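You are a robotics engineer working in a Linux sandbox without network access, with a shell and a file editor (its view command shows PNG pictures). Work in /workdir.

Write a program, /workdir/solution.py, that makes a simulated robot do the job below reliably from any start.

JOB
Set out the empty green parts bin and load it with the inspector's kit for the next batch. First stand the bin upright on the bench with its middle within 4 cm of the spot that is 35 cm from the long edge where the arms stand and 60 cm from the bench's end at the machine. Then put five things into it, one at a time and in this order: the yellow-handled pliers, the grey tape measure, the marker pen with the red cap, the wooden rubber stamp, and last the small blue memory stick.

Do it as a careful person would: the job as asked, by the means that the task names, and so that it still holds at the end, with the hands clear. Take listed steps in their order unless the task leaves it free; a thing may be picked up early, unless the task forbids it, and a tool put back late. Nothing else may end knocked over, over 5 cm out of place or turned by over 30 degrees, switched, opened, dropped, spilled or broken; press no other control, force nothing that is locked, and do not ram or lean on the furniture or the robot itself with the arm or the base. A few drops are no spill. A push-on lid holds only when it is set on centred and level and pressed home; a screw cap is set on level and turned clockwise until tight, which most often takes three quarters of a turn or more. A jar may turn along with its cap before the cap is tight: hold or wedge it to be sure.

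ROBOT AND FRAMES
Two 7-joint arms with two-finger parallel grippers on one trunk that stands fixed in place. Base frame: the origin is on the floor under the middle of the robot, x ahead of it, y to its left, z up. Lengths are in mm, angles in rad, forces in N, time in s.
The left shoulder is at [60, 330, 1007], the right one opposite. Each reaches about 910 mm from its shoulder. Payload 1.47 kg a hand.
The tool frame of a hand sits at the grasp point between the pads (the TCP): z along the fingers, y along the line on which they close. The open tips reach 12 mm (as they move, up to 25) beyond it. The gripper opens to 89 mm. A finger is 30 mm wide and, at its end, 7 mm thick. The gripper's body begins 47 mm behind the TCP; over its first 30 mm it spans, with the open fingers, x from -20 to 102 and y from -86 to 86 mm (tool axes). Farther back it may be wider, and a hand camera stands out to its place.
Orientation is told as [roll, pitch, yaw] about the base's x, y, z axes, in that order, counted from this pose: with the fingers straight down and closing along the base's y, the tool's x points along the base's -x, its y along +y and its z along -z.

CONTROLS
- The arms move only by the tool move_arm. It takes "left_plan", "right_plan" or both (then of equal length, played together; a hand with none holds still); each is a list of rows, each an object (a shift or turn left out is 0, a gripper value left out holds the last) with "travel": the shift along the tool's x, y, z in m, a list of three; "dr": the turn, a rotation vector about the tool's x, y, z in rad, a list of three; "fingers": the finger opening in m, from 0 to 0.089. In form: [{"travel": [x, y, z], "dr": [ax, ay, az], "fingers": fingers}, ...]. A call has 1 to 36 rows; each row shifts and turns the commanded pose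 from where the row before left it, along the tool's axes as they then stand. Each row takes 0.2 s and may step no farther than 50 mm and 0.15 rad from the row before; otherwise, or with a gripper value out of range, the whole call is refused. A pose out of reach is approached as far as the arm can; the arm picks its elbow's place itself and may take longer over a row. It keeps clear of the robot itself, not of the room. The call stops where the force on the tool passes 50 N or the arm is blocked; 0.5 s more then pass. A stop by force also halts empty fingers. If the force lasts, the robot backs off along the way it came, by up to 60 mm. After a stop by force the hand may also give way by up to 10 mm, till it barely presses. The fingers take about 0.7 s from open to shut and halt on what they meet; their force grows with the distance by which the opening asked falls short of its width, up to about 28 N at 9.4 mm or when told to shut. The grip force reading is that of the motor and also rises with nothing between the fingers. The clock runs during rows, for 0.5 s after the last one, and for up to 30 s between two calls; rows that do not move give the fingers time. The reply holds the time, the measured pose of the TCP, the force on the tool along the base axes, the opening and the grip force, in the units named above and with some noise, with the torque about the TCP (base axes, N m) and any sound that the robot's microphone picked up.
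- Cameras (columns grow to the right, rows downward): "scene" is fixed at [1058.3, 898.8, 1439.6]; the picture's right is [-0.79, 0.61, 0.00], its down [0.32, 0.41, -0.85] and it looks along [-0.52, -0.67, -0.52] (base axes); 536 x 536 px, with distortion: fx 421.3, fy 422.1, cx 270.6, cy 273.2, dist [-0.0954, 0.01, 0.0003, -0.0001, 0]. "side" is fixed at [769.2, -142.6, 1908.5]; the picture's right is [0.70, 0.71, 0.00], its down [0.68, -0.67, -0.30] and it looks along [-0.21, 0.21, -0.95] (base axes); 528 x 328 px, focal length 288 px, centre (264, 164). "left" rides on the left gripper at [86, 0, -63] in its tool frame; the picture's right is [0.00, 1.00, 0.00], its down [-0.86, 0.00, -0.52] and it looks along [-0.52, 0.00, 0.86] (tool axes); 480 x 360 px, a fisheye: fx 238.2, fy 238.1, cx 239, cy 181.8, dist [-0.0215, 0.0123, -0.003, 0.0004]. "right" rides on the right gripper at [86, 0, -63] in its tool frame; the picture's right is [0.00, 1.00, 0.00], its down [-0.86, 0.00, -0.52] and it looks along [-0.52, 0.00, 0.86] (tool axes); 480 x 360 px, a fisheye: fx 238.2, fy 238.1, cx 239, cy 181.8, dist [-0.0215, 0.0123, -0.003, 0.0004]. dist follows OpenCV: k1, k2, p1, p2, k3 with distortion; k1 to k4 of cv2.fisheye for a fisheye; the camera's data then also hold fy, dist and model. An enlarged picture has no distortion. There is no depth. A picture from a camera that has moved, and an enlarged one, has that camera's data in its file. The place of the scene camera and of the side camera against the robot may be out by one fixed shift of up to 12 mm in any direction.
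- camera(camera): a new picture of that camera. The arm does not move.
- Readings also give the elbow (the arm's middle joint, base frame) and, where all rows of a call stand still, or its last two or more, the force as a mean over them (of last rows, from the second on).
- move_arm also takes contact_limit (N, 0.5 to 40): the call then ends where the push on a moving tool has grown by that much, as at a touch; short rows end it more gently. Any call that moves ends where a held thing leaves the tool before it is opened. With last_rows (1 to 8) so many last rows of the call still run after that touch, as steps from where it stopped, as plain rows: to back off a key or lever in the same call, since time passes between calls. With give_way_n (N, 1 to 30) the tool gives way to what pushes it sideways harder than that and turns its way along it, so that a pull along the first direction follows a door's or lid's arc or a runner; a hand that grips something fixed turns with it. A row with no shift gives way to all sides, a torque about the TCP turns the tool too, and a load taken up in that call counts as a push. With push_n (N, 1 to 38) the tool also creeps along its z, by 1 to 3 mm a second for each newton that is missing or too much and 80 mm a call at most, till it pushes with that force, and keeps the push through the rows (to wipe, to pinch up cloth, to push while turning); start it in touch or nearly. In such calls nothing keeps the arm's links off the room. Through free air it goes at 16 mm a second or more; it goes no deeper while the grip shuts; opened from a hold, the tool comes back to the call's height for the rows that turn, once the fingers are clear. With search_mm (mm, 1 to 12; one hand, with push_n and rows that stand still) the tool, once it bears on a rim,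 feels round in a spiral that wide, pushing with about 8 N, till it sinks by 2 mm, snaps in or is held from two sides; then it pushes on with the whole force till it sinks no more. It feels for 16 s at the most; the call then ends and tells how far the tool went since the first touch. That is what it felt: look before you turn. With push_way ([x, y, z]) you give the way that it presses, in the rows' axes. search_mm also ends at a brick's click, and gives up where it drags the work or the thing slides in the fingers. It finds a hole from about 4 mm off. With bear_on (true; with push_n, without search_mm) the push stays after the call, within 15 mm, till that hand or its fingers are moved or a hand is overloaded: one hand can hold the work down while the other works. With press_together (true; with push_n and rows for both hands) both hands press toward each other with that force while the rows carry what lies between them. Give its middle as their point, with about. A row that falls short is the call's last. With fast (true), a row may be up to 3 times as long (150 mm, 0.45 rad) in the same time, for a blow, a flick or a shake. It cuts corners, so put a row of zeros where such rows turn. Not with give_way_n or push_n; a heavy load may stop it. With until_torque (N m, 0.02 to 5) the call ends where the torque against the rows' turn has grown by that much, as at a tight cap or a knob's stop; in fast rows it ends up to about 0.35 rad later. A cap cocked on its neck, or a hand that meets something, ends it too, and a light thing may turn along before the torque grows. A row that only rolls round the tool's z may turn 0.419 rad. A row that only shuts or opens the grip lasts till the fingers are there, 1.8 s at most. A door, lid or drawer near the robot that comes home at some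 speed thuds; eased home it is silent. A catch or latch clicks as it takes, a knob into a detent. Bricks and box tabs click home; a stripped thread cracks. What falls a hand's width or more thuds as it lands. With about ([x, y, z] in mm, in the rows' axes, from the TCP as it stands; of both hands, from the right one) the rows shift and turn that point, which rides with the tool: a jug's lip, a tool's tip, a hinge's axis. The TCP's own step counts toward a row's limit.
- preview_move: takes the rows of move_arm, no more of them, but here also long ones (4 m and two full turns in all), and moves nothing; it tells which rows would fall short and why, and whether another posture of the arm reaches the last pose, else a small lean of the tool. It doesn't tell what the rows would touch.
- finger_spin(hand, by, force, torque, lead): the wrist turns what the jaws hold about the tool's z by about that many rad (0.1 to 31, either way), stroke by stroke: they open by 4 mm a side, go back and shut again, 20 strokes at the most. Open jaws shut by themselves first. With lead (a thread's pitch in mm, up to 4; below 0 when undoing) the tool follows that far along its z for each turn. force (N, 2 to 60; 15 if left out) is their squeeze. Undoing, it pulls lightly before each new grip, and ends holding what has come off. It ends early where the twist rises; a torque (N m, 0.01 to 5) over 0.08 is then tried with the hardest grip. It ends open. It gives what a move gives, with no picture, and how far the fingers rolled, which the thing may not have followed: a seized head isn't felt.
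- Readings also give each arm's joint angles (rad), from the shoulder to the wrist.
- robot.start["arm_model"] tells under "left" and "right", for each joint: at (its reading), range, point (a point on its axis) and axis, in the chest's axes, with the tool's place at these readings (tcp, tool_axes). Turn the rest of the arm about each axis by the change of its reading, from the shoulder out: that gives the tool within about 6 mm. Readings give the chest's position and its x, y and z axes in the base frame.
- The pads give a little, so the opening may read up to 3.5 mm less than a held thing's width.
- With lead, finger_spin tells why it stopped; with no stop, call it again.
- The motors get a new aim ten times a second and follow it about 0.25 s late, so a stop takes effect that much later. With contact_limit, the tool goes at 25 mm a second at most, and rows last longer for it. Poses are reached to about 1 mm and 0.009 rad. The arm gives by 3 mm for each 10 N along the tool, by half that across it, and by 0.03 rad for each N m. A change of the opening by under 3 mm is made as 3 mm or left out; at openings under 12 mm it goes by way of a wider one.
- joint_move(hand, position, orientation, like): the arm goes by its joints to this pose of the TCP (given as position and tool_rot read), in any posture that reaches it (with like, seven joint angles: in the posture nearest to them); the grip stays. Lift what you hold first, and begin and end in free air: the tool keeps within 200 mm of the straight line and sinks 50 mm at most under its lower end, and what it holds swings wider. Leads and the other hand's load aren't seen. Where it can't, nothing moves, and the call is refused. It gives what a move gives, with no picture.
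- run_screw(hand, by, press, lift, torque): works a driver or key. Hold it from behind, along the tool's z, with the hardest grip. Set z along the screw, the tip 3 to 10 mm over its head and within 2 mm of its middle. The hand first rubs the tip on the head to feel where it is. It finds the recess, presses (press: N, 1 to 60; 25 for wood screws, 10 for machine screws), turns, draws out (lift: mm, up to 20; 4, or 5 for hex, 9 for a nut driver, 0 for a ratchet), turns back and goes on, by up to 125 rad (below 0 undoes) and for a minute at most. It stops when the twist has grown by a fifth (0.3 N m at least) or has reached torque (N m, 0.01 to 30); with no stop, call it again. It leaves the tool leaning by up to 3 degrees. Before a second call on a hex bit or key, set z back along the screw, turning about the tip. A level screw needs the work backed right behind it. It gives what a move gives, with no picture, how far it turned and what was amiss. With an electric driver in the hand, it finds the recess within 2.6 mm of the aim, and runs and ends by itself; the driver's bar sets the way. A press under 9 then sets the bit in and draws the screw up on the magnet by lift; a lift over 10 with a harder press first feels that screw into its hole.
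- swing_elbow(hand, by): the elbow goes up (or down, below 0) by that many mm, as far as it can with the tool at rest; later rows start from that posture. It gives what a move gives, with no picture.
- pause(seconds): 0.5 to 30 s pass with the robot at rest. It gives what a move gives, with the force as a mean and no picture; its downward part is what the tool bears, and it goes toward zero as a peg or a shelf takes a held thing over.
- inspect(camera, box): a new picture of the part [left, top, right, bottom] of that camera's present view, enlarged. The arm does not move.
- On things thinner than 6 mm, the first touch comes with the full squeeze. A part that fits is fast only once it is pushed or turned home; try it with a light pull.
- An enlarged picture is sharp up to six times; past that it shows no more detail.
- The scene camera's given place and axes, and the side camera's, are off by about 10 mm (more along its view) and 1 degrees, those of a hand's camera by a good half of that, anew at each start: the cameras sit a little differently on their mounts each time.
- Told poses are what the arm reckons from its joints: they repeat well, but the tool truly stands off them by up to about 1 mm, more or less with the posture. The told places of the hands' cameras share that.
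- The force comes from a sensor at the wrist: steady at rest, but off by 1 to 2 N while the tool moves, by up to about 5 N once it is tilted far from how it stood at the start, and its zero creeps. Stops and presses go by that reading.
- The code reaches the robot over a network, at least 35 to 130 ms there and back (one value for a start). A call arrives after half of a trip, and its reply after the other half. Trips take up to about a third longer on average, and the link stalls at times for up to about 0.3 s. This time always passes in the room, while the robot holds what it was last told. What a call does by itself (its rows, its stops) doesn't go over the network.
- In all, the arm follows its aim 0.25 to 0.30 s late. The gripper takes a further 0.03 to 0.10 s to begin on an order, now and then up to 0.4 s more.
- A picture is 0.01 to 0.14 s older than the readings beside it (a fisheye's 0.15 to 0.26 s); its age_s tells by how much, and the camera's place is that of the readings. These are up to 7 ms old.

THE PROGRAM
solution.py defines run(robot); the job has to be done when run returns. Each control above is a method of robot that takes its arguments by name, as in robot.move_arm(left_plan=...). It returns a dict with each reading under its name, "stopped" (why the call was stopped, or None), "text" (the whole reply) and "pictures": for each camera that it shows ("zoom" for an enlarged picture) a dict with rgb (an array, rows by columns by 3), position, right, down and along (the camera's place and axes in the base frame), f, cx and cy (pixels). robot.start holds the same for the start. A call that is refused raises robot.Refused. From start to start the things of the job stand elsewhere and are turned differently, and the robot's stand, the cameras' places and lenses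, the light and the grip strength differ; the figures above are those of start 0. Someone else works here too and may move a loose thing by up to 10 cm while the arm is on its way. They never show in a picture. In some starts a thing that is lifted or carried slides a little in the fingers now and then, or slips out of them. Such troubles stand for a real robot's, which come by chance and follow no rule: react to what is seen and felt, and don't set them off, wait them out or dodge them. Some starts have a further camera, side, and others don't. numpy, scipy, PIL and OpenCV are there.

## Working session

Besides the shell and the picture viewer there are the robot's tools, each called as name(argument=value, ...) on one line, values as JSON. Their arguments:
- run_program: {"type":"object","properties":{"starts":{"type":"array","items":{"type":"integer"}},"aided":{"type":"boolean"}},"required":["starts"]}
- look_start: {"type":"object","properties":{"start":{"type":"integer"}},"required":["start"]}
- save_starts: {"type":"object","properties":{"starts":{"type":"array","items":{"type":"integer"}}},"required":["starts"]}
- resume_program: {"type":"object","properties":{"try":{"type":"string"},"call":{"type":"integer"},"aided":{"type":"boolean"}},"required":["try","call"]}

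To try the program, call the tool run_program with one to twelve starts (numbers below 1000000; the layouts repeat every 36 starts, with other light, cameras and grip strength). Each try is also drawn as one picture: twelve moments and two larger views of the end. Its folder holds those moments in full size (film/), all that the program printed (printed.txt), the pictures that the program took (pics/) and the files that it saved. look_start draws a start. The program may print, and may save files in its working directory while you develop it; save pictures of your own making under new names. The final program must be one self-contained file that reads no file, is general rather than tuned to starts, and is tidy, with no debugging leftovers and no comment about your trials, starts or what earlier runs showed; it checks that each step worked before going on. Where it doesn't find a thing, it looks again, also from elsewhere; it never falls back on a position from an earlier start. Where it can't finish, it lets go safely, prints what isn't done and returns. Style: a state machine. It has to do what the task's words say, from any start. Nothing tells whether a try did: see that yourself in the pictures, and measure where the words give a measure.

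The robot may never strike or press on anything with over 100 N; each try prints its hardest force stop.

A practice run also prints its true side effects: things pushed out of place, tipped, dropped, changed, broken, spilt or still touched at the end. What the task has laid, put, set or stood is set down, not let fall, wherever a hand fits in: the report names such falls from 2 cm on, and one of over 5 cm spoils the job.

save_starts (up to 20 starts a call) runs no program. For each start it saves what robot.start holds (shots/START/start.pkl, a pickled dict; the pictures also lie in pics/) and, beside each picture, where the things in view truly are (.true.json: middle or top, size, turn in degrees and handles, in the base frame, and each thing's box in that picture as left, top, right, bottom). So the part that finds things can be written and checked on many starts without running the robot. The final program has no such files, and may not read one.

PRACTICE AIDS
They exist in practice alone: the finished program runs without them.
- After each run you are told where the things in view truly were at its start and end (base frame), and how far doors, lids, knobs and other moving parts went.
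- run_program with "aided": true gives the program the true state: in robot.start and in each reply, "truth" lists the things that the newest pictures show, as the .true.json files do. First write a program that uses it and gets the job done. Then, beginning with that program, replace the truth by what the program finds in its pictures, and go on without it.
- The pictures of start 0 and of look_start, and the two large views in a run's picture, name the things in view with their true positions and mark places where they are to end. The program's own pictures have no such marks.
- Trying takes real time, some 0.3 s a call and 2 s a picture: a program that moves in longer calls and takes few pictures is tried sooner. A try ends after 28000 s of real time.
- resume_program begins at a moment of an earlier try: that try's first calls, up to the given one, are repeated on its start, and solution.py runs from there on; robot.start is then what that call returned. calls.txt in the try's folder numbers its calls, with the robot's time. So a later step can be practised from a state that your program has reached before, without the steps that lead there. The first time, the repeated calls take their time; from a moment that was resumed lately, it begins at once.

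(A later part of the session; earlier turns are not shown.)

run_program(starts=[2,3,6,7,9,14,19,22], aided=true)

```text
start 2: the program ran to its end; ended at 777 s after 400 calls; force stops 0; side effects: marker on the floor; pliers was dropped, not set down; tape measure was dropped, not set down; pliers was let fall 10 cm into its place; tape measure was let fall 6 cm into its place; picture: runs/022_start2/film.png
truly, at the start (base frame, mm): parts bin middle [788.0, 332.0, 782.0], turned 178.0 degrees; robot bench top [1000.0, 135.0, 720.0], turned 180.0 degrees; pliers middle [661.0, 41.0, 728.0], turned 71.0 degrees; tape measure middle [786.0, -144.0, 753.0], turned 79.0 degrees; marker pen middle [679.0, -244.0, 729.0], turned -34.0 degrees; rubber stamp middle [552.0, 194.0, 759.0], turned -152.0 degrees; memory stick middle [700.0, -100.0, 724.0], turned 180.0 degrees
truly, at the end (base frame, mm): parts bin middle [811.0, 34.0, 782.0], turned -70.0 degrees; robot bench top [1000.0, 135.0, 720.0], turned 180.0 degrees; pliers middle [707.0, 53.0, 778.0], turned -166.0 degrees; tape measure middle [646.0, -39.0, 753.0], turned -19.0 degrees; marker pen middle [341.0, 117.0, 8.0], turned -6.0 degrees; rubber stamp middle [552.0, 194.0, 759.0], turned -152.0 degrees; memory stick middle [572.0, -155.0, 724.0], turned 57.0 degrees
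The pliers slipped out of the fingers.
The pliers slipped out of the fingers.
The pliers fell into the bin, and the hand can't take it up there to set it down properly.
The pliers was left in the bin, but is hidden there.
The tape measure slipped out of the fingers.
The tape measure fell into the bin, and the hand can't take it up there to set it down properly.
The marker pen slipped out of the fingers.
Not finished, since the marker pen can't be found. Not done: loading the marker pen, loading the rubber stamp, loading the memory stick.

start 3: the program ran to its end; ended at 776 s after 404 calls; force stops 0; side effects: none; picture: runs/022_start3/film.png
truly, at the start (base frame, mm): parts bin middle [806.0, 182.0, 782.0], turned -75.0 degrees; robot bench top [1050.0, 35.0, 720.0], turned 180.0 degrees; pliers middle [635.0, -141.0, 728.0], turned -3.0 degrees; tape measure middle [857.0, -311.0, 753.0], turned -131.0 degrees; marker pen middle [685.0, -379.0, 729.0], turned -47.0 degrees; rubber stamp middle [637.0, -12.0, 759.0], turned -157.0 degrees; memory stick middle [710.0, -230.0, 724.0], turned -176.0 degrees
truly, at the end (base frame, mm): parts bin middle [866.0, -57.0, 782.0], turned -77.0 degrees; robot bench top [1050.0, 35.0, 720.0], turned 180.0 degrees; pliers middle [885.0, -36.0, 732.0], turned 159.0 degrees; tape measure middle [807.0, -98.0, 757.0], turned 151.0 degrees; marker pen middle [891.0, -43.0, 746.0], turned 47.0 degrees; rubber stamp middle [794.0, -50.0, 763.0], turned 152.0 degrees; memory stick middle [853.0, -40.0, 741.0], turned -131.0 degrees
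The pliers slipped out of the fingers.
The tape measure slipped out of the fingers.
The marker pen slipped out of the fingers.
The rubber stamp slipped out of the fingers.
The memory stick slipped out of the fingers.
The bin stands on its spot, with the kit in it.

start 6: the program ran to its end; ended at 1078 s after 523 calls; force stops 0; side effects: none; picture: runs/022_start6/film.png
truly, at the start (base frame, mm): parts bin middle [750.0, 285.0, 782.0], turned -90.0 degrees; robot bench top [1000.0, 85.0, 720.0], turned 180.0 degrees; pliers middle [660.0, 25.0, 728.0], turned -113.0 degrees; tape measure middle [838.0, -218.0, 753.0], turned -137.0 degrees; marker pen middle [591.0, -298.0, 729.0], turned 7.0 degrees; rubber stamp middle [531.0, 59.0, 759.0], turned -73.0 degrees; memory stick middle [674.0, -200.0, 724.0], turned -81.0 degrees
truly, at the end (base frame, mm): parts bin middle [771.0, 16.0, 782.0], turned -117.0 degrees; robot bench top [1000.0, 85.0, 720.0], turned 180.0 degrees; pliers middle [798.0, 19.0, 732.0], turned 122.0 degrees; tape measure middle [699.0, 24.0, 757.0], turned 114.0 degrees; marker pen middle [797.0, 19.0, 746.0], turned -17.0 degrees; rubber stamp middle [644.0, -146.0, 736.0], turned -13.0 degrees; memory stick middle [674.0, -200.0, 724.0], turned -81.0 degrees
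The pliers slipped out of the fingers.
The tape measure slipped out of the fingers.
The marker pen slipped out of the fingers.
The rubber stamp slipped out of the fingers.
The parts bin slipped out of the fingers.
Not finished, since the parts bin took too many tries. Not done: standing the bin on its spot, loading the rubber stamp, loading the memory stick.

start 7: the program ran to its end; ended at 647 s after 342 calls; force stops 0; side effects: none; picture: runs/022_start7/film.png
truly, at the start (base frame, mm): parts bin middle [770.0, 169.0, 782.0], turned -69.0 degrees; robot bench top [1000.0, 85.0, 720.0], turned 180.0 degrees; pliers middle [562.0, -131.0, 728.0], turned -65.0 degrees; tape measure middle [808.0, -285.0, 753.0], turned 118.0 degrees; marker pen middle [640.0, -338.0, 729.0], turned 145.0 degrees; rubber stamp middle [544.0, 61.0, 759.0], turned 107.0 degrees; memory stick middle [785.0, -187.0, 724.0], turned 37.0 degrees
truly, at the end (base frame, mm): parts bin middle [816.0, -7.0, 782.0], turned -72.0 degrees; robot bench top [1000.0, 85.0, 720.0], turned 180.0 degrees; pliers middle [835.0, 13.0, 732.0], turned 165.0 degrees; tape measure middle [762.0, -53.0, 757.0], turned 156.0 degrees; marker pen middle [829.0, 11.0, 749.0], turned -128.0 degrees; rubber stamp middle [746.0, -5.0, 763.0], turned 157.0 degrees; memory stick middle [811.0, 11.0, 747.0], turned 55.0 degrees
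The pliers slipped out of the fingers.
The tape measure slipped out of the fingers.
The marker pen slipped out of the fingers.
The rubber stamp slipped out of the fingers.
The memory stick slipped out of the fingers.
The bin stands on its spot, with the kit in it.

start 9: the program ran to its end; ended at 364 s after 183 calls; force stops 0; side effects: pliers was dropped, not set down; pliers was let fall 13 cm into its place; picture: runs/022_start9/film.png
truly, at the start (base frame, mm): parts bin middle [766.0, 262.0, 782.0], turned 101.0 degrees; robot bench top [1000.0, 85.0, 720.0], turned 180.0 degrees; pliers middle [535.0, -80.0, 728.0], turned -122.0 degrees; tape measure middle [769.0, -269.0, 753.0], turned 3.0 degrees; marker pen middle [629.0, -306.0, 729.0], turned 155.0 degrees; rubber stamp middle [545.0, 112.0, 759.0], turned -26.0 degrees; memory stick middle [692.0, -190.0, 724.0], turned -128.0 degrees
truly, at the end (base frame, mm): parts bin middle [835.0, -4.0, 782.0], turned -76.0 degrees; robot bench top [1000.0, 85.0, 720.0], turned 180.0 degrees; pliers middle [665.0, -21.0, 766.0], turned -147.0 degrees; tape measure middle [769.0, -269.0, 753.0], turned 3.0 degrees; marker pen middle [629.0, -306.0, 729.0], turned 155.0 degrees; rubber stamp middle [545.0, 112.0, 759.0], turned -26.0 degrees; memory stick middle [692.0, -190.0, 724.0], turned -128.0 degrees
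The pliers slipped out of the fingers.
The pliers slipped out of the fingers.
Not finished, since the parts bin took too many tries. Not done: standing the bin on its spot, loading the pliers, loading the tape measure, loading the marker pen, loading the rubber stamp, loading the memory stick.

start 14: the program ran to its end; ended at 340 s after 174 calls; force stops 0; side effects: pliers was dropped, not set down; pliers was let fall 11 cm into its place; picture: runs/022_start14/film.png
truly, at the start (base frame, mm): parts bin middle [796.0, 373.0, 782.0], turned 1.0 degrees; robot bench top [1000.0, 135.0, 720.0], turned 180.0 degrees; pliers middle [577.0, -29.0, 728.0], turned 36.0 degrees; tape measure middle [908.0, -160.0, 753.0], turned 50.0 degrees; marker pen middle [653.0, -199.0, 729.0], turned 144.0 degrees; rubber stamp middle [633.0, 149.0, 759.0], turned -177.0 degrees; memory stick middle [776.0, -103.0, 724.0], turned -27.0 degrees
truly, at the end (base frame, mm): parts bin middle [818.0, 35.0, 782.0], turned -69.0 degrees; robot bench top [1000.0, 135.0, 720.0], turned 180.0 degrees; pliers middle [676.0, 11.0, 776.0], turned -137.0 degrees; tape measure middle [908.0, -160.0, 753.0], turned 50.0 degrees; marker pen middle [653.0, -199.0, 729.0], turned 144.0 degrees; rubber stamp middle [633.0, 149.0, 759.0], turned -177.0 degrees; memory stick middle [793.0, -195.0, 724.0], turned -40.0 degrees
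The pliers slipped out of the fingers.
Not finished, since the pliers took too many tries. Not done: loading the pliers, loading the tape measure, loading the marker pen, loading the rubber stamp, loading the memory stick.

start 19: the program ran to its end; ended at 1148 s after 577 calls; force stops 0; side effects: none; picture: runs/022_start19/film.png
truly, at the start (base frame, mm): parts bin middle [827.0, 209.0, 782.0], turned 13.0 degrees; robot bench top [1050.0, 135.0, 720.0], turned 180.0 degrees; pliers middle [592.0, -43.0, 728.0], turned 91.0 degrees; tape measure middle [843.0, -216.0, 753.0], turned -43.0 degrees; marker pen middle [635.0, -305.0, 729.0], turned -122.0 degrees; rubber stamp middle [587.0, 124.0, 759.0], turned -172.0 degrees; memory stick middle [739.0, -159.0, 724.0], turned -171.0 degrees
truly, at the end (base frame, mm): parts bin middle [867.0, 63.0, 782.0], turned -114.0 degrees; robot bench top [1050.0, 135.0, 720.0], turned 180.0 degrees; pliers middle [890.0, 70.0, 732.0], turned 123.0 degrees; tape measure middle [797.0, 67.0, 757.0], turned -65.0 degrees; marker pen middle [894.0, 65.0, 748.0], turned 12.0 degrees; rubber stamp middle [813.0, 111.0, 763.0], turned 116.0 degrees; memory stick middle [866.0, 83.0, 746.0], turned -168.0 degrees
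The pliers slipped out of the fingers.
The parts bin slipped out of the fingers.
The parts bin slipped out of the fingers.
The tape measure slipped out of the fingers.
The marker pen slipped out of the fingers.
The marker pen slipped out of the fingers.
The rubber stamp slipped out of the fingers.
The memory stick slipped out of the fingers.
The memory stick slipped out of the fingers.
The bin stands on its spot, with the kit in it.

start 22: the program ran to its end; ended at 912 s after 465 calls; force stops 0; side effects: none; picture: runs/022_start22/film.png
truly, at the start (base frame, mm): parts bin middle [750.0, 335.0, 782.0], turned -90.0 degrees; robot bench top [1000.0, 135.0, 720.0], turned 180.0 degrees; pliers middle [538.0, -39.0, 728.0], turned 111.0 degrees; tape measure middle [820.0, -238.0, 753.0], turned -22.0 degrees; marker pen middle [643.0, -348.0, 729.0], turned 51.0 degrees; rubber stamp middle [626.0, 112.0, 759.0], turned -150.0 degrees; memory stick middle [758.0, -132.0, 724.0], turned -159.0 degrees
truly, at the end (base frame, mm): parts bin middle [819.0, 40.0, 782.0], turned -70.0 degrees; robot bench top [1000.0, 135.0, 720.0], turned 180.0 degrees; pliers middle [838.0, 63.0, 732.0], turned 167.0 degrees; tape measure middle [766.0, -9.0, 757.0], turned -22.0 degrees; marker pen middle [834.0, 68.0, 749.0], turned 42.0 degrees; rubber stamp middle [746.0, 39.0, 763.0], turned -21.0 degrees; memory stick middle [808.0, 45.0, 757.0], turned -124.0 degrees
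The pliers slipped out of the fingers.
The tape measure slipped out of the fingers.
The marker pen slipped out of the fingers.
The rubber stamp slipped out of the fingers.
The memory stick slipped out of the fingers.
The bin stands on its spot, with the kit in it.
```

```bash
cd /workdir/dev; wc -l src/*.py; ls; ls ../runs | tail -30
```

```text
  412 src/10_geometry.py
  312 src/20_vision.py
   82 src/22_survey.py
  106 src/25_world.py
  355 src/30_planner.py
  190 src/40_arms.py
  148 src/50_eyes.py
  245 src/60_job.py
 1850 total
aided_eyes.py
arr.py
brief.sh
build.sh
cam.py
colstat.py
drop.py
e1.py
e10.py
e11.py
e2.py
e3.py
e4.py
e5.py
e6.py
e7.py
e8.py
e9.py
ed.py
expl_common.py
kin.py
logs.py
mont.py
par.sh
plan1.py
simplan.py
src
src_v1
stress.py
trace.py
truth.py
vedge.py
vl.sh
vload.py
vlook.py
vreg.py
vrep.py
vshow.py
vsurvey.py
016_start110
016_start111
016_start112
016_start113
016_start114
016_start115
016_start116
016_start117
016_start72
017_start100
018_start200
018_start201
018_start202
018_start203
018_start204
018_start205
019_start200
020_start203
021_start1
021_start12
021_start200
021_start203
022_start14
022_start19
022_start2
022_start22
022_start3
022_start6
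022_start7
022_start9
```

```bash
cd /workdir/dev; cat src/60_job.py
```

```text
# ---------------------------------------------------------------- the state machine

MOST_PLANS = 14  # for each thing
MOST_DIVERSIONS = 4  # for each carry
WIDTH_LEEWAY = (-5.0, 10.0)  # of the opening, while a thing is held
EARLY_TOUCH = 34.0  # a load that touches higher than this over its place has met something else


class State(Enum):
    SURVEY = auto()
    CHECK = auto()
    PLAN = auto()
    APPROACH = auto()
    GRASP = auto()
    CARRY = auto()
    SET_DOWN = auto()
    DIVERT = auto()
    GIVE_UP = auto()
    FINISH = auto()
    DONE = auto()


class Job:
    """Each state's method does its step and returns the next state."""

    def __init__(self, robot):
        self.robot, self.world = robot, World()
        self.arms = Arms(robot, self.world)
        self.eyes = Eyes(self.world, self.arms)
        self.carry, self.holding, self.diversions = None, False, 0
        self.plans = Counter()
        self.trouble = None

    def run(self):
        steps = {State.SURVEY: self.survey, State.CHECK: self.check, State.PLAN: self.plan,
                 State.APPROACH: self.approach, State.GRASP: self.grasp, State.CARRY: self.transport,
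                 State.SET_DOWN: self.set_down, State.DIVERT: self.divert, State.GIVE_UP: self.give_up,
                 State.FINISH: self.finish}
        state = State.SURVEY
        while state is not State.DONE:
            try:
                state = steps[state]()
            except self.robot.Refused as refusal:
                state = State.DONE if state is State.FINISH else self.fail(f"a call was refused ({refusal})")

    # ---- helpers

    @property
    def arm(self):
        return self.arms[self.carry.side]

    def fail(self, trouble):
        if self.trouble:
            return State.FINISH
        self.trouble = trouble
        return State.GIVE_UP

    def bin_placed(self):
        world = self.world
        if not world.loader or BIN in world.fallen:
            return False
        off_spot = np.linalg.norm((world.things[BIN].centre - world.bench.spot)[:2])
        leeway = (25, 0.3) if world.loaded else (10, 0.15)
        return off_spot < SPOT_TOLERANCE - 7 and world.things[BIN].matches(world.bin_target(), *leeway)

    def undone(self):
        set_down = self.world.loaded - self.world.fallen
        return [BIN] * (not self.bin_placed()) + [name for name in KIT if name not in set_down]

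    def still_held(self):
        low, high = WIDTH_LEEWAY
        width = self.carry.grip.width
        return max(width + low, 1.0) < self.arm.width < width + high

    def withdraw(self):
        """Rise from a thing with a light hand; then it has to be looked at."""
        self.holding = False
        self.world.doubted.add(self.carry.thing.name)
        if self.arm.rise(HOVER, contact_limit=2 * TOUCH):
            self.arm.open_to(self.arm.width + RELEASE_GAP)
            self.arm.rise(HOVER, contact_limit=6 * TOUCH)
        return State.CHECK

    def note_load_below(self):
        """Suppose that the load comes to rest straight under its place in the hand."""
        load, form = self.carry.thing.at(self.arm.tool @ self.carry.hold), self.carry.end_form
        support = self.world.bench.support(load.name, load.centre, self.world.others(load.name))
        self.world.update(Thing(form, form.resting(*load.centre[:2], Thing(form, load.pose).yaw, support)))

    def let_go(self):
        self.note_load_below()
        self.world.fallen.discard(self.carry.thing.name)
        self.arm.open_to(self.arm.width + RELEASE_GAP + 2)
        return self.withdraw()

    def lost(self):
        name = self.carry.thing.name
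        print(f"The {name} slipped out of the fingers.")
        self.note_load_below()
        self.world.loaded.discard(name)
        self.world.fallen.add(name)
        return self.withdraw()

    # ---- states

    def survey(self):
        for side, arm in self.arms.items():
            arm.take_easy_posture(PARKED[side])
        if self.eyes.survey(LOOKOUTS[:4]) or self.eyes.survey(LOOKOUTS):
            return State.CHECK
        return self.fail("the bench's edges can't be seen")

    def check(self):
        """Find each thing whose place is in doubt."""
        world = self.world
        for name in [name for name in FORMS if name in world.doubted]:
            believed = world.things.get(name)
            thing = self.eyes.locate(name, self.carry.side if self.carry else "right")
            if not thing and not world.in_bin(name):
                return self.fail(f"the {name} can't be found")
            if not thing:
                print(f"The {name} was left in the bin, but is hidden there.")
                world.doubted.discard(name)
            handled = self.carry and self.carry.thing.name == name
            if not thing or (believed and not handled and thing.matches(believed, 10, 0.3)):
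                self.eyes.false_alarms[name] += 1
        return State.PLAN

    def plan(self):
        world = self.world
        if not world.loader:
            world.choose_loader()
        undone = self.undone()
        name = undone[0] if undone else None
        self.plans[name] += 1
        if self.plans[name] > MOST_PLANS:
            return self.fail(f"the {name or 'last check'} took too many tries")
        if world.doubted:
            return State.CHECK
        if not undone:
            return State.FINISH
        carry = choose_carry(world, name)
        if world.in_bin(name) and (not carry or self.plans[name] > MOST_PLANS / 2):
            print(f"The {name} fell into the bin, and the hand can't take it up there to set it down properly.")
            world.fallen.discard(name)
            return State.PLAN
        if not carry:
            return self.fail(f"there is no clear way to carry the {name}")
        self.carry, self.diversions = carry, 0
        return State.APPROACH

    def approach(self):
        """Hover over the thing and look whether the plan still fits it."""
        carry, name = self.carry, self.carry.thing.name
        arrived = self.arms.go(carry.side, raised(carry.pick, HOVER))
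        self.arm.open_to(FULL_OPEN)
        if not arrived:
            self.world.shunned.append(carry.pick)
        seen = arrived and self.eyes.look(carry.side, name)
        if not seen:
            self.world.doubted.add(name)
        if self.world.doubted or not seen.matches(carry.thing, 10, 0.12):
            return State.PLAN
        self.carry = replace(carry, thing=seen)
        return State.GRASP

    def grasp(self):
        arm, carry = self.arm, self.carry
        pick, flat = carry.pick, carry.grip.low < 4
        arm.open_to(approach_opening(carry.grip))
        arm.arrive([within_reach(arm.side, raised(pick, max(arm.tool[2, 3] - pick[2, 3], 0)))])
        # Flat things are taken just over the top, which the tips feel for first.
        tips_high = place(pick, arm.points)[:, 2].min() - self.world.bench.top if flat else 0.0
        touched = arm.lower(raised(pick, -tips_high), 7.0 * flat, TOUCH)
        if arm.tool[2, 3] > pick[2, 3] - tips_high + 5:
            self.world.shunned.append(pick)
            return self.withdraw()
        arm.move([raised(arm.tool, max(tips_high, 1.0)) if touched else pick])
        arm.open_to(0)
        if carry.thing.form.ajar or not self.still_held():
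            arm.open_to(approach_opening(carry.grip))
            return self.withdraw()
        self.holding = True
        return State.CARRY

    def transport(self):
        """Carry the load to over its place; before it goes into the bin, look whether that is still there."""
        carry = self.carry
        stopped = self.arm.rise(20)
        for stops in way_in(self.world, carry, self.arm.tool) if carry.into_bin else [[carry.put]]:
            arrived = not stopped and self.arms.bring(carry, stops)
            if not self.still_held():
                return self.lost()
            if not arrived:
                return State.DIVERT
            if carry.into_bin and self.eyes.bin_has_moved(carry):
                self.world.doubted.add(BIN)
                return State.DIVERT
        return State.SET_DOWN

    def set_down(self):
        arm, carry = self.arm, self.carry
        arm.lower(carry.put, 24 if carry.into_bin else 10, WEIGHT[carry.thing.name] + 2)
        if not self.still_held():
            return self.lost()
        if arm.tool[2, 3] - carry.put[2, 3] > EARLY_TOUCH:
            return State.DIVERT
        arm.move([raised(arm.tool, -0.7)])
        return self.let_go()

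    def divert(self):
        """The load can't be set down as planned: try another seat in the bin, or else put it back."""
        carry, world = self.carry, self.world
        self.diversions += 1
        if self.diversions > MOST_DIVERSIONS:
            return self.fail(f"the {carry.thing.name} can't be set down anywhere")
        if not world.doubted:
            world.shunned.append(carry.put)
        self.carry = replace(carry, end=gripped(carry.thing.pose, carry.grip), final=False)
        if carry.into_bin and not world.doubted and self.diversions < MOST_DIVERSIONS - 1:
            self.carry = cheapest([Planner(world, carry.thing.name).to_seat(carry.grip, carry.hold)]) or self.carry
        return State.CARRY

    def give_up(self):
        """Lower what is held till it bears on something, and let go of it."""
        if self.holding:
            height = place(self.arm.tool @ self.carry.hold, self.carry.thing.form.points)[:, 2].min() - self.world.bench.top
            self.arm.lower(raised(self.arm.tool, -height), 5, WEIGHT[self.carry.thing.name] + 2)
            self.arm.open_to(self.arm.width + RELEASE_GAP + 2)
            self.withdraw()
        return State.FINISH

    def finish(self):
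        if self.trouble:
            steps = ["standing the bin on its spot" if name == BIN else f"loading the {name}" for name in self.undone()]
            print(f"Not finished, since {self.trouble}. Not done: {', '.join(steps) or 'the last check'}.")
        else:
            print("The bin stands on its spot, with the kit in it.")
        for side in self.arms:
            self.arms.park(side)
        return State.DONE


def run(robot):
    Job(robot).run()
```

```bash
cd /workdir/dev; cat src/40_arms.py
```

```text
# ---------------------------------------------------------------- moving

FREE_STEP, LOADED_STEP, CREEP_STEP, TURN_STEP, MOST_ROWS = 45.0, 30.0, 2.0, 0.13, 36
MARGIN, HEADROOM = 22.0, 30.0  # kept on the way from other things, and over the bench
SAG = 22.0  # how far a load may slide down in the fingers
FORECOURT, ROUND_BIN = 40.0, 150.0  # a load passes this far before the bin, and this far beside its middle
TOUCH = 3.0  # N
INWARD = {"left": -1, "right": 1}
EASY_POSTURE = [0.0, 0.4, 0.0, 1.3, 0.0, 1.5, 0.0]


def station(side, radius, inward, height, spin=0.0, tilt=0.0):
    """A tool pose, told from the shoulder in the same way for both arms."""
    bearing = INWARD[side] * inward
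    rotation = turn(Z, bearing + INWARD[side] * spin) @ FINGERS_DOWN @ turn(Y, tilt)
    return pose(rotation, SHOULDER[side] * (1, 1, 0) + radius * level(bearing) + height * Z)


PARKED = {side: station(side, 530, -0.1, 1150) for side in SHOULDER}
IN_THE_OPEN = {side: station(side, 530, 0.2, 1150) for side in SHOULDER}


def between(start, end, step):
    """Poses from after the start up to the end, none more than a row from the one before."""
    swing = Rotation.from_matrix(start[:3, :3].T @ end[:3, :3]).as_rotvec()
    shift = end[:3, 3] - start[:3, 3]
    count = int(max(np.linalg.norm(shift) / step, np.linalg.norm(swing) / TURN_STEP) - 1e-6) + 1
    share = np.arange(1, count + 1)[:, None] / count
    return list(pose(start[:3, :3] @ Rotation.from_rotvec(share * swing).as_matrix(), start[:3, 3] + share * shift))


def across(side, start, end):
    """Tool poses from start to end, round the shoulder and with the spin kept within its limits."""
    ends = np.stack([start, end])
    lean, spin = lean_and_spin(side, ends)
    offset = ends[:, :3, 3] - SHOULDER[side]
    stops = np.column_stack([np.hypot(offset[:, 0], offset[:, 1]), heading(offset), offset[:, 2], spin, lean])
    span = stops[1] - stops[0]
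    count = int(max(np.linalg.norm(offset[1] - offset[0]) / 30, abs(span[3]) / 0.11, np.linalg.norm(span[4:]) / 0.11))
    stops = np.linspace(*stops, count + 2)
    position = SHOULDER[side] + stops[:, :1] * level(stops[:, 1]) + stops[:, 2:3] * Z
    return tool_pose(side, position, stops[:, 4:], stops[:, 3])


def lifted(side, path, hand, load, obstacles, floor):
    """The path, raised where the hand or its load would come too near to the bench or to other things.

    A load is kept low, with a margin that narrows toward the ends of its way.
    """
    lowest = place(path, np.vstack([hand, load]))[..., 2].min(-1)
    lifts = np.maximum(floor + HEADROOM - lowest, 0)
    rows = np.arange(len(path))
    margins = np.minimum(7 + 2.5 * np.minimum(rows, rows[::-1]), MARGIN) if len(load) else MARGIN
    for _ in range(24):
        tools = within_reach(side, raised(path, lifts))
        points = np.concatenate([place(tools, hand), place(tools, load) - SAG * Z], -2)
        blocked = obstacles.clearance(points, MARGIN) < margins
        if not blocked.any():
            break
        lifts = lifts + 10 * blocked
    heights = maximum_filter1d(path[:, 2, 3] + lifts, 3)
    heights = np.minimum(np.maximum.accumulate(heights), np.maximum.accumulate(heights[::-1])[::-1])  # no dips
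    return within_reach(side, raised(path, heights - path[:, 2, 3]))


def way_in(world, carry, start):
    """Legs of tool poses that take a load to the bin's low front and in, just over the lip and the contents.

    A load that is too wide for the front goes straight over the walls.
    """
    bin_pose = world.things[BIN].pose
    start, put, seat = (np.linalg.inv(bin_pose) @ each for each in (start, carry.put, carry.end))
    inside = pose(position=-Y * seat[1, 3]) @ put
    load = place(inside @ carry.hold, carry.thing.form.points)
    points = np.vstack([load, place(inside, hand_points(carry.grip.width))])
    by_wall = np.abs(points[:, 1]) > BIN_MOUTH - 15
    sill = max([BIN_LIP] + [world.things[name].points[:, 2].max() - world.bench.top for name in world.loaded])
    lift = (np.where(by_wall, BIN_HEIGHT, sill) - BIN_HEIGHT / 2 - points[:, 2]).max() + HEADROOM
    before = pose(position=-X * (load[:, 0].max() + BIN_HALF[0] + FORECOURT)) @ inside
    corner = pose(start[:3, :3], (min(start[0, 3], before[0, 3]), np.clip(start[1, 3], -ROUND_BIN, ROUND_BIN), start[2, 3]))
    legs = [] if by_wall[:len(load)].any() else [[corner, before, raised(before, lift)]]
    return [bin_pose @ np.stack(leg) for leg in (*legs, [raised(inside, lift)])]


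def row(start, end):
    change = np.linalg.inv(start) @ end
    return {"travel": (change[:3, 3] / 1000).tolist(), "dr": Rotation.from_matrix(change[:3, :3]).as_rotvec().tolist()}


class Arm:
    def __init__(self, robot, side):
        self.robot, self.side = robot, side
        self.read(robot.start)

    def read(self, reply):
        rotation = Rotation.from_euler("xyz", reply[f"{self.side}_tool_rot"]).as_matrix() @ TOLD_ZERO
        self.tool = pose(rotation, reply[f"{self.side}_position"])
        self.width = reply[f"{self.side}_gripper_width"]
        self.joints = reply[f"{self.side}_joint angles"]
        return reply["stopped"]

    @property
    def points(self):
        return hand_points(float(np.clip(round(self.width), 0, FULL_OPEN)))

    @property
    def twisted(self):
        """Whether the upper arm has rolled so far that a joint may soon meet its limit."""
        return abs(self.joints[2]) > 1.0

    def play(self, rows, **limits):
        return self.read(self.robot.move_arm(**{f"{self.side}_plan": rows}, **limits))

    def move(self, path, step=FREE_STEP, **limits):
        """Go through the poses. Returns why the arm stopped on the way, or None."""
        path = list(path)
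        while path:
            path = [fine for a, b in zip([self.tool] + path, path) for fine in between(a, b, step)]
            part, path = path[:MOST_ROWS], path[MOST_ROWS:]
            stopped = self.play([row(a, b) for a, b in zip([self.tool] + part, part)], **limits)
            if stopped:
                return stopped
        return None

    def arrive(self, path, step=FREE_STEP):
        """Go through the poses and true up the last. Tells whether the tool got there."""
        if self.move(path, step):
            return False
        if not close(self.tool, path[-1], 1.2, 0.012):
            self.move(path[-1:], step)
        return close(self.tool, path[-1], 8, 0.05)

    def take_easy_posture(self, end):
        """Go to a pose in free air by the joints, so that each ends far from its limits."""
        orientation = Rotation.from_matrix(end[:3, :3] @ TOLD_ZERO).as_euler("xyz")
        with suppress(self.robot.Refused):
            self.read(self.robot.joint_move(hand=self.side, position=end[:3, 3].tolist(),
                                            orientation=orientation.tolist(), like=EASY_POSTURE))

    def lower(self, end, beyond, touch):
        """Go over a pose, straight down to it and `beyond`, but stop at a touch. Returns why it stopped, or None."""
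        height = max(self.tool[2, 3] - end[2, 3], 0)
        approach = within_reach(self.side, raised(end, np.linspace(height, min(height, 12), 2 + int(height / 40))))
        return self.move(approach, contact_limit=touch) or self.move([raised(end, -beyond)], CREEP_STEP, contact_limit=touch)

    def rise(self, height, **limits):
        return self.move(within_reach(self.side, raised(self.tool, np.array([5, 15, height]))), LOADED_STEP, **limits)

    def open_to(self, opening):
        return self.play([{"fingers": min(opening, FULL_OPEN) / 1000}])

    def picture(self):
        """A picture of the hand's camera, taken once the arm is at rest, with the hand's pose and opening."""
        self.read(self.robot.pause(seconds=0.5))
        return self.robot.camera(camera=self.side)["pictures"][self.side], self.tool, self.width


class Arms(dict):
    """Both arms, by their sides, and their ways over the bench."""

    def __init__(self, robot, world):
        super().__init__({side: Arm(robot, side) for side in SHOULDER})
        self.world = world

    def go(self, side, end):
        """Take an empty hand to a pose; the other arm makes room. Tells whether it got there."""
        self.park("left" if side == "right" else "right")
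        if self[side].twisted and self.travel(side, IN_THE_OPEN[side]):
            self[side].take_easy_posture(IN_THE_OPEN[side])
        return self.travel(side, end)

    def travel(self, side, end):
        arm, world = self[side], self.world
        path = across(side, arm.tool, end)
        if world.bench:
            path = lifted(side, path, arm.points, np.zeros((0, 3)), world.obstacles(), world.bench.top)
            if world.obstacles().clearance(place(end, arm.points)) > 5:
                path = [*path, within_reach(side, end)]
        return arm.arrive(path)

    def bring(self, carry, stops):
        """Take a load through the stops, or over them where that is clearer. Tells whether it got there."""
        arm, world = self[carry.side], self.world
        path = np.vstack([across(carry.side, start, end) for start, end in zip([arm.tool, *stops], stops)])
        load, obstacles = place(carry.hold, carry.thing.form.points), world.obstacles(world.riding_with(carry.thing.name))
        return arm.arrive(lifted(carry.side, path, arm.points, load, obstacles, world.bench.top), LOADED_STEP)

    def park(self, side):
        if not close(self[side].tool, PARKED[side], 30, 0.3):
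            self.travel(side, PARKED[side])
```

```bash
cd /workdir/dev; cat src/30_planner.py
```

```text
# ---------------------------------------------------------------- planning

EASY, BARRED = 9.0, 100.0  # costs up to which a pick has room to spare, and from which a thing can't be done
DETOUR = 8.0  # the cost that is worth a rest on the way
SPARE = 9.0  # margin for the errors of a forecast
RELEASE_GAP = 6.0  # opening beyond a thing's width
HOVER = 100.0


@dataclass(frozen=True)
class Seat:
    """How a thing is held and where it goes in the bin, so that the hand and the whole kit fit in."""
    facings: tuple
    slide: float
    tilt: float
    where: tuple  # x, y, askew, pitch, roll, lift in the bin
    leeway: tuple


SEATS = {
    PLIERS: Seat((0,), -3, 0.77, (18.5, 5, -0.58, 0.04, 0.49, 0), (15, 8, 0.15, 0.1, 0.1, 0)),
    TAPE: Seat((0, np.pi), -2, 0.58, (-67, -26.5, -0.7, 0, 0, 0), (15, 12, 0.3, 0.02, 0.02, 0)),
    PEN: Seat((0, np.pi), -22, 0.55, (23, 16, 0.6, 0, -0.29, 14), (25, 15, 0.4, 0.2, 0.2, 14)),
    STAMP: Seat((1.7, 4.82), 0, 0.47, (-68, 24, 1.0, 0, 0, 0), (18, 15, 0.4, 0.03, 0.03, 0)),
    STICK: Seat((0, np.pi), -5, 0.55, (2, 15, 0.55, 0, 0.1, 22), (30, 18, 0.4, 0.3, 0.3, 18)),
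}
WHOLE_BIN = [(-95, 60), (-55, 55), (-1.3, 1.3), (-0.3, 0.45), (-0.45, 0.45), (0, 45)]


@dataclass
class Carry:
    """One pick and put."""
    thing: Thing
    side: str
    grip: Grip
    hold: np.ndarray  # the thing's pose in the tool frame
    end: np.ndarray  # the thing's pose when it is let go
    cost: float
    final: bool  # False for a rest on the way

    @property
    def pick(self):
        return gripped(self.thing.pose, self.grip) @ np.linalg.inv(self.hold)

    @property
    def put(self):
        return self.end @ np.linalg.inv(self.hold)

    @property
    def into_bin(self):
        return self.final and self.thing.name != BIN

    @property
    def end_form(self):
        """The form in which the thing is left: as it was found, unless it is stood up."""
        form = self.thing.form
        return form if self.end[2, :3] @ form.rotation[2] > 0.99 else self.thing.upright


def cheapest(carries):
    return min((carry for carry in carries if carry and carry.cost < BARRED), key=lambda carry: carry.cost, default=None)


def feasible(carries):
    """The carries that can be made, or else the one that comes nearest."""
    return [carry for carry in carries if carry.cost < BARRED] or [min(carries, key=lambda carry: carry.cost)]


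def shortfall(value, least, ample):
    """The cost of a margin: none when ample, barred when under the least."""
    short = np.maximum((ample - value) / (ample - least), 0)
    return np.where(short > 1, BARRED + 10 * short, 4 * short ** 2)


def minimise(cost, bounds, rounds=12, count=80):
    """A repeatable search that samples ever closer round its best samples."""
    random = np.random.default_rng(0)
    low, high = np.array(bounds, float).T
    samples = np.vstack([(low + high) / 2, random.uniform(low, high, (4 * count, len(low)))])
    values = cost(*samples.T)
    for _ in range(rounds):
        best = np.argsort(values)[:12]
        samples, values = samples[best], values[best]
        spread = 0.6 * samples.std(0) + 0.015 * (high - low)
        fresh = samples[random.integers(len(best), size=count)] + random.normal(size=(count, len(low))) * spread
        fresh = np.clip(fresh, low, high)
        samples, values = np.vstack([samples, fresh]), np.concatenate([values, cost(*fresh.T)])
    return samples[values.argmin()], values.min()


def approach_opening(grip):
    return min(grip.width + grip.gap, FULL_OPEN)


def release_opening(grip):
    return grip.width + RELEASE_GAP


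def open_hand(grip, hold, poses):
    """The points of the hand, open round a thing at these poses."""
    return place(poses @ np.linalg.inv(hold), hand_points(approach_opening(grip)))


def gripped(resting, grip):
    """A thing's pose once the fingers have closed on it."""
    return pose(turn(Z, grip.twist) @ resting[:3, :3], resting[:3, 3])


def holds(form, grip, facing, slide, tilt):
    """A resting thing's pose in the tool frame, for a hand with this facing that leans by `tilt` along it."""
    resting = form.resting(0, 0, 0, 0)
    top = place(resting, form.points)[:, 2].max()
    facing = facing + heading(form.rotation @ np.array(grip.axis)) + np.pi / 2
    rotation = turn(Z, facing) @ FINGERS_DOWN @ turn(Y, tilt)
    sine, cosine = np.sin(tilt)[..., None], np.cos(tilt)[..., None]
    tip_height = grip.low + PAD_HALF * np.abs(sine)
    across, back = (a.ravel() for a in np.meshgrid(np.linspace(-1, 1, 17) * PAD_HALF, np.linspace(0, PAD_LENGTH, 21)))
    touching = tip_height + across * sine + back * cosine < top
    lead = ((across * cosine - back * sine) * touching).sum(-1) / touching.sum(-1)
    point = place(resting, np.array([grip.point], float))[0] * (1, 1, 0)
    tip = point + level(facing) * (slide - lead)[..., None] + Z * tip_height
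    return np.linalg.inv(pose(rotation, tip - tip_depth(grip.width) * rotation[..., 2])) @ resting


class Planner:
    """Chooses carries for one thing among the others, bar the `ignored`; `spare` adds to the hand's margins."""

    def __init__(self, world, name, spare=0.0, ignored=()):
        self.world, self.thing, self.bench, self.spare = world, world.things[name], world.bench, spare
        self.left_out = [other for each in (name, *ignored) for other in world.riding_with(each)]
        self.others = world.obstacles(self.left_out)
        self.upright = self.thing.upright

    def onward(self):
        """The carry to the goal, or else one to a rest from which that can be made."""
        arrivals = self.arrivals()
        direct = cheapest(self.direct(arrival) for arrival in arrivals)
        if direct and direct.cost < min(arrival.cost for arrival in arrivals) + DETOUR:
            return direct
        return cheapest([direct, self.to_rest(arrivals)])

    def aside(self, wanted=None):
        """A carry that rests the thing out of the way of the bin, and of the hand in a `wanted` carry."""
        arrivals = Planner(self.world.with_bin_placed(), self.thing.name).arrivals()
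        hand = hand_parts(approach_opening(wanted.grip)) if wanted else []
        return self.to_rest(arrivals, [place(wanted.pick, part) for part in hand])

    def afresh(self):
        """A carry that takes the thing up, with the fingers barely open, and sets it down in the same place."""
        return cheapest(self.in_place(side, replace(grip, gap=12), bounds)
                        for side, grip, bounds in self.choices(self.thing.form) if not grip.twist)

    def easily_picked(self):
        return any(self.in_place(*choice).cost < EASY for choice in self.choices(self.thing.form))

    # ---- costs

    def arm_cost(self, side, tools):
        lean, spin = lean_and_spin(side, tools)
        reach = np.minimum(reach_left(side, tools), reach_left(side, raised(tools, HOVER)) + 4)
        wrist = wrist_of(side, tools)
        forearm = wrist[..., None, :] + unit(SHOULDER[side] - wrist)[..., None, :] * np.arange(0, 200, 40)[:, None]
        room = np.minimum(self.others.clearance(forearm, 100.0), wrist[..., 2] - self.bench.top) - WRIST_RADIUS
        shunned = sum(25 * np.exp(-((tools - tool)[..., :3, :] ** 2 / (0.1, 0.1, 0.1, 150)).sum((-1, -2)))
                      for tool in self.world.shunned)
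        return (shortfall(reach, -1, 7) + shortfall(SPIN_LIMIT - np.abs(spin), 0, 1.3) + shortfall(room, 5, 30)
                + 0.8 * (lean ** 2).sum(-1) + shunned)

    def lean_cost(self, grip, hand):
        """The cost of a hand that leans so far that it comes near to the bench."""
        heights, body = hand[..., 2] - self.bench.top, hand_points(approach_opening(grip))[:, 2] < -35
        return shortfall(heights[..., body].min(-1), 4, 14) + shortfall(heights.min(-1), -1, 0)

    def bench_cost(self, side, grip, hold, poses, others=None):
        """The cost of taking or leaving the thing at these poses on the bench."""
        hand = open_hand(grip, hold, poses)
        return (self.arm_cost(side, poses @ np.linalg.inv(hold)) + self.lean_cost(grip, hand)
                + shortfall((others or self.others).clearance(hand) - self.spare, 8, 20))

    def grip_cost(self, grip, hold, slide):
        """The cost of a hold as such: off the grip's middle, or with the hand too near the thing."""
        resting = self.thing.form.resting(0, 0, 0, 0)
        gap = Obstacles(self.thing.at(resting).solid).clearance(open_hand(grip, hold, gripped(resting, grip)))
        return shortfall(gap, 1, 5) + 1.5 * (slide / max(grip.slide, 1)) ** 2 + grip.risk

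    def pick_cost(self, side, grip, hold, slide):
        return self.bench_cost(side, grip, hold, gripped(self.thing.pose, grip)) + self.grip_cost(grip, hold, slide)

    # ---- carries

    @staticmethod
    def choices(form):
        """Each arm, grip and facing, with the bounds of facing, slide and tilt."""
        for side, grip, facing in product(SHOULDER, form.grips, (0, np.pi)):
            swivel = np.pi / 2 if grip.round else 0
            yield side, grip, [(facing - swivel, facing + swivel), (-grip.slide, grip.slide), (-0.9, 1.1)]

    def best_hold(self, form, side, grip, bounds, cost, end, final=False):
        """The carry to `end` in the hold within the bounds for which `cost(hold, slide)` is least."""
        best, value = minimise(lambda facing, slide, tilt: cost(holds(form, grip, facing, slide, tilt), slide), bounds, 4, 30)
        return Carry(self.thing, side, grip, holds(form, grip, *best), end, value, final)

    def in_place(self, side, grip, bounds):
        """The best way to grip the thing and leave it where it is."""
        return self.best_hold(self.thing.form, side, grip, bounds, partial(self.pick_cost, side, grip), self.thing.pose)

    def righting(self, side, grip, bounds):
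        """The best hold for standing a toppled thing up, wherever that is done."""
        lying, standing = (form.resting(0, 0, 0, self.bench.top) for form in (self.thing.form, self.upright))

        def cost(hold, slide):
            leaning = sum(self.lean_cost(grip, open_hand(grip, hold, each)) for each in (lying, standing))
            return leaning + self.grip_cost(grip, hold, slide)

        return self.best_hold(self.thing.form, side, grip, bounds, cost, standing)

    def arrivals(self):
        """The ways to set the thing down at its goal, leaving aside how it gets into the hand."""
        if self.thing.name == BIN:
            found = [self.to_spot(*choice) for choice in self.choices(self.upright)]
        else:
            seat, grip = SEATS[self.thing.name], self.upright.grips[0]
            found = [self.to_seat(grip, holds(self.upright, grip, facing, seat.slide, seat.tilt))
                     for facing in seat.facings]
        return feasible(found)

    def direct(self, arrival):
        """The arrival as a whole carry from where the thing is."""
        if self.thing.form is not self.upright:
            return None
        cost = arrival.cost + self.bench_cost(arrival.side, arrival.grip, arrival.hold, self.thing.pose)
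        return replace(arrival, cost=float(cost))

    def to_spot(self, side, grip, bounds):
        target = self.world.bin_target()
        crowding = shortfall(self.others.clearance(target.points), 3, 15)

        def cost(hold, slide):
            return self.bench_cost(side, grip, hold, target.pose) + self.grip_cost(grip, hold, slide) + crowding

        return self.best_hold(self.upright, side, grip, bounds, cost, target.pose, final=True)

    def seat_poses(self, grip, hold, x, y, askew, pitch, roll, lift):
        """The thing in the bin, lowered till it or the hand is `lift` over the floor, and its gap from there."""
        bin_ = self.world.things[BIN]
        facing = heading(self.upright.rotation @ hold[0, :3])
        rotation = turn(Z, bin_.yaw + askew) @ turn(Y, pitch) @ turn(X, roll) @ turn(Z, -facing) @ self.upright.rotation
        poses = pose(rotation, vector(x, y, 0) @ bin_.pose[:3, :3].T + bin_.centre)
        lowest = place(poses, self.upright.points)[..., 2].min(-1)
        tips = place(poses @ np.linalg.inv(hold), hand_points(release_opening(grip)))[..., 2].min(-1)
        return raised(poses, self.bench.top + BIN_WALL + lift - np.minimum(lowest, tips)), np.maximum(lowest - tips, 0)

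    def to_seat(self, grip, hold):
        """The best place in the bin for the thing in this hold."""
        side, seat, bin_ = self.world.loader, SEATS[self.thing.name], self.world.things[BIN]
        walls, contents = Obstacles(banked_walls(bin_)), self.world.obstacles(without=(self.thing.name, BIN))
        stands = self.thing.name in STANDING
        lying_height = self.upright.resting(0, 0, 0, self.bench.top + BIN_WALL)[2, 3]
        nominal, leeway = np.array(seat.where), np.array(seat.leeway)

        def cost(*where):
            pitch, roll, lift = where[3:]
            poses, gap = self.seat_poses(grip, hold, *where)
            tools = poses @ np.linalg.inv(hold)
            hand, load = place(tools, hand_points(release_opening(grip))), place(poses, self.upright.points)
            inside = (BIN_FOOT - BIN_WALL - np.abs(place(np.linalg.inv(bin_.pose), load)[..., :2])).min((-1, -2))
            fall = poses[..., 2, 3] - lying_height - lift
            return (self.arm_cost(side, tools) + shortfall(walls.clearance(hand), 0, 11) + shortfall(inside, 1, 8)
                    + shortfall(contents.clearance(hand), *((0, 10) if stands else (-4, 1)))
                    + shortfall(contents.clearance(load), *((0, 8) if stands else (-4, 0)))
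                    + shortfall(-gap, -14, -3) + np.maximum(fall - 12, 0) ** 2 / 25 + lift * (0.8 if stands else 0.15)
                    + (pitch ** 2 + roll ** 2) * (100 if stands else 2)
                    + np.hypot(where[0] - nominal[0], 2 * (where[1] - nominal[1])) / 15)

        best, value = minimise(cost, list(zip(nominal - leeway, nominal + leeway)))
        if value > 25:
            best, value = min((best, value), minimise(cost, WHOLE_BIN, 16, 200), key=lambda found: found[1])
        return Carry(self.thing, side, grip, hold, self.seat_poses(grip, hold, *best)[0], value, True)

    def to_rest(self, arrivals, reserved=()):
        """The next carry toward resting the thing upright and shut, ready for one of the arrivals."""
        form = self.thing.form
        if form.ajar:
            return cheapest(self.in_place(*choice) for choice in self.choices(form))
        carry = self.to_free_place(self.upright, arrivals, reserved)
        if carry or form is self.upright:
            return carry
        return self.to_free_place(form, feasible([self.righting(*choice) for choice in self.choices(form)]), reserved)

    def to_free_place(self, form, sequels, reserved):
        """The best carry to a free place on the bench, in this form, from which one of the sequels can follow."""
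        target = self.world.bin_target().parts if self.thing.name != BIN else []
        planned = self.world.obstacles(self.left_out, [*target, *reserved])
        (near, far), (first, last) = self.bench.rest_zone
        found = []
        for side, grip, bounds in self.choices(self.thing.form):
            if self.in_place(side, grip, bounds).cost >= BARRED:
                continue

            def cost(facing, slide, tilt, x, y, yaw):
                hold = holds(self.thing.form, grip, facing, slide, tilt)
                poses = form.resting(x, y, yaw, self.bench.top)
                load = place(poses, form.points)
                then = np.min([sequel.cost + self.bench_cost(sequel.side, sequel.grip, sequel.hold, poses, planned)
                               for sequel in sequels], 0)
                way = np.hypot(x - self.thing.centre[0], y - self.thing.centre[1])
                return (self.pick_cost(side, grip, hold, slide) + self.bench_cost(side, grip, hold, poses)
                        + shortfall(planned.clearance(load, 70.0), 15, 65) + shortfall(self.bench.room(load), 15, 45)
                        + np.minimum(then, 40 + then / 20) + way / 200)

            best, value = minimise(cost, bounds + [(near, far), (first, last), (-np.pi, np.pi)])
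            found.append(Carry(self.thing, side, grip, holds(self.thing.form, grip, *best[:3]),
                               form.resting(*best[3:], self.bench.top), value, False))
        return cheapest(found)


def banked_walls(bin_):
    """The bin's walls, the side walls made thick to the outside so that a search is led inward."""
    bank = block((-BIN_HALF[0], BIN_HALF[0]), (BIN_HALF[1] - BIN_WALL, 300), (0, BIN_HEIGHT / 2), 300.0)
    return bin_.solid + [place(bin_.pose, bank), place(bin_.pose, mirrored(bank))]


def gap_between(thing, other):
    return Obstacles(other.parts).clearance(thing.points, 200.0)


def in_the_bins_way(world, name):
    """Whether a thing lies on the bin's spot, or so near that it would be hard to pick up later."""
    later = world.with_bin_placed()
    gap = gap_between(world.things[name], later.things[BIN])
    return gap < 25 or (gap < 150 and not Planner(later, name, SPARE).easily_picked())


def make_way_for(plan, world, name):
    """The carry that `plan` gives, with less margin if need be, or else one that moves a neighbour out of its way."""
    carry = plan(Planner(world, name)) or plan(Planner(world, name, -SPARE / 2))
    gaps = {other.name: gap_between(world.things[name], other) for other in world.others(name, *world.loaded)}
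    neighbours = sorted((other for other in gaps if gaps[other] < 200), key=lambda other: (other == BIN, gaps[other]))
    for count, other in enumerate(neighbours, 1):
        wanted = not carry and plan(Planner(world, name, ignored=neighbours[:count]))
        if wanted:
            carry = Planner(world, other).aside(wanted)
    return carry


def choose_carry(world, name):
    """The next carry toward getting a thing to its goal, or None; what is in the bin's way is moved first."""
    if world.in_bin(name):
        return Planner(world, name, -SPARE).afresh()
    for other in KIT:
        if name == BIN and not world.in_bin(other) and in_the_bins_way(world, other):
            carry = make_way_for(Planner.aside, world, other)
            if carry:
                return carry
    return make_way_for(Planner.onward, world, name)
```

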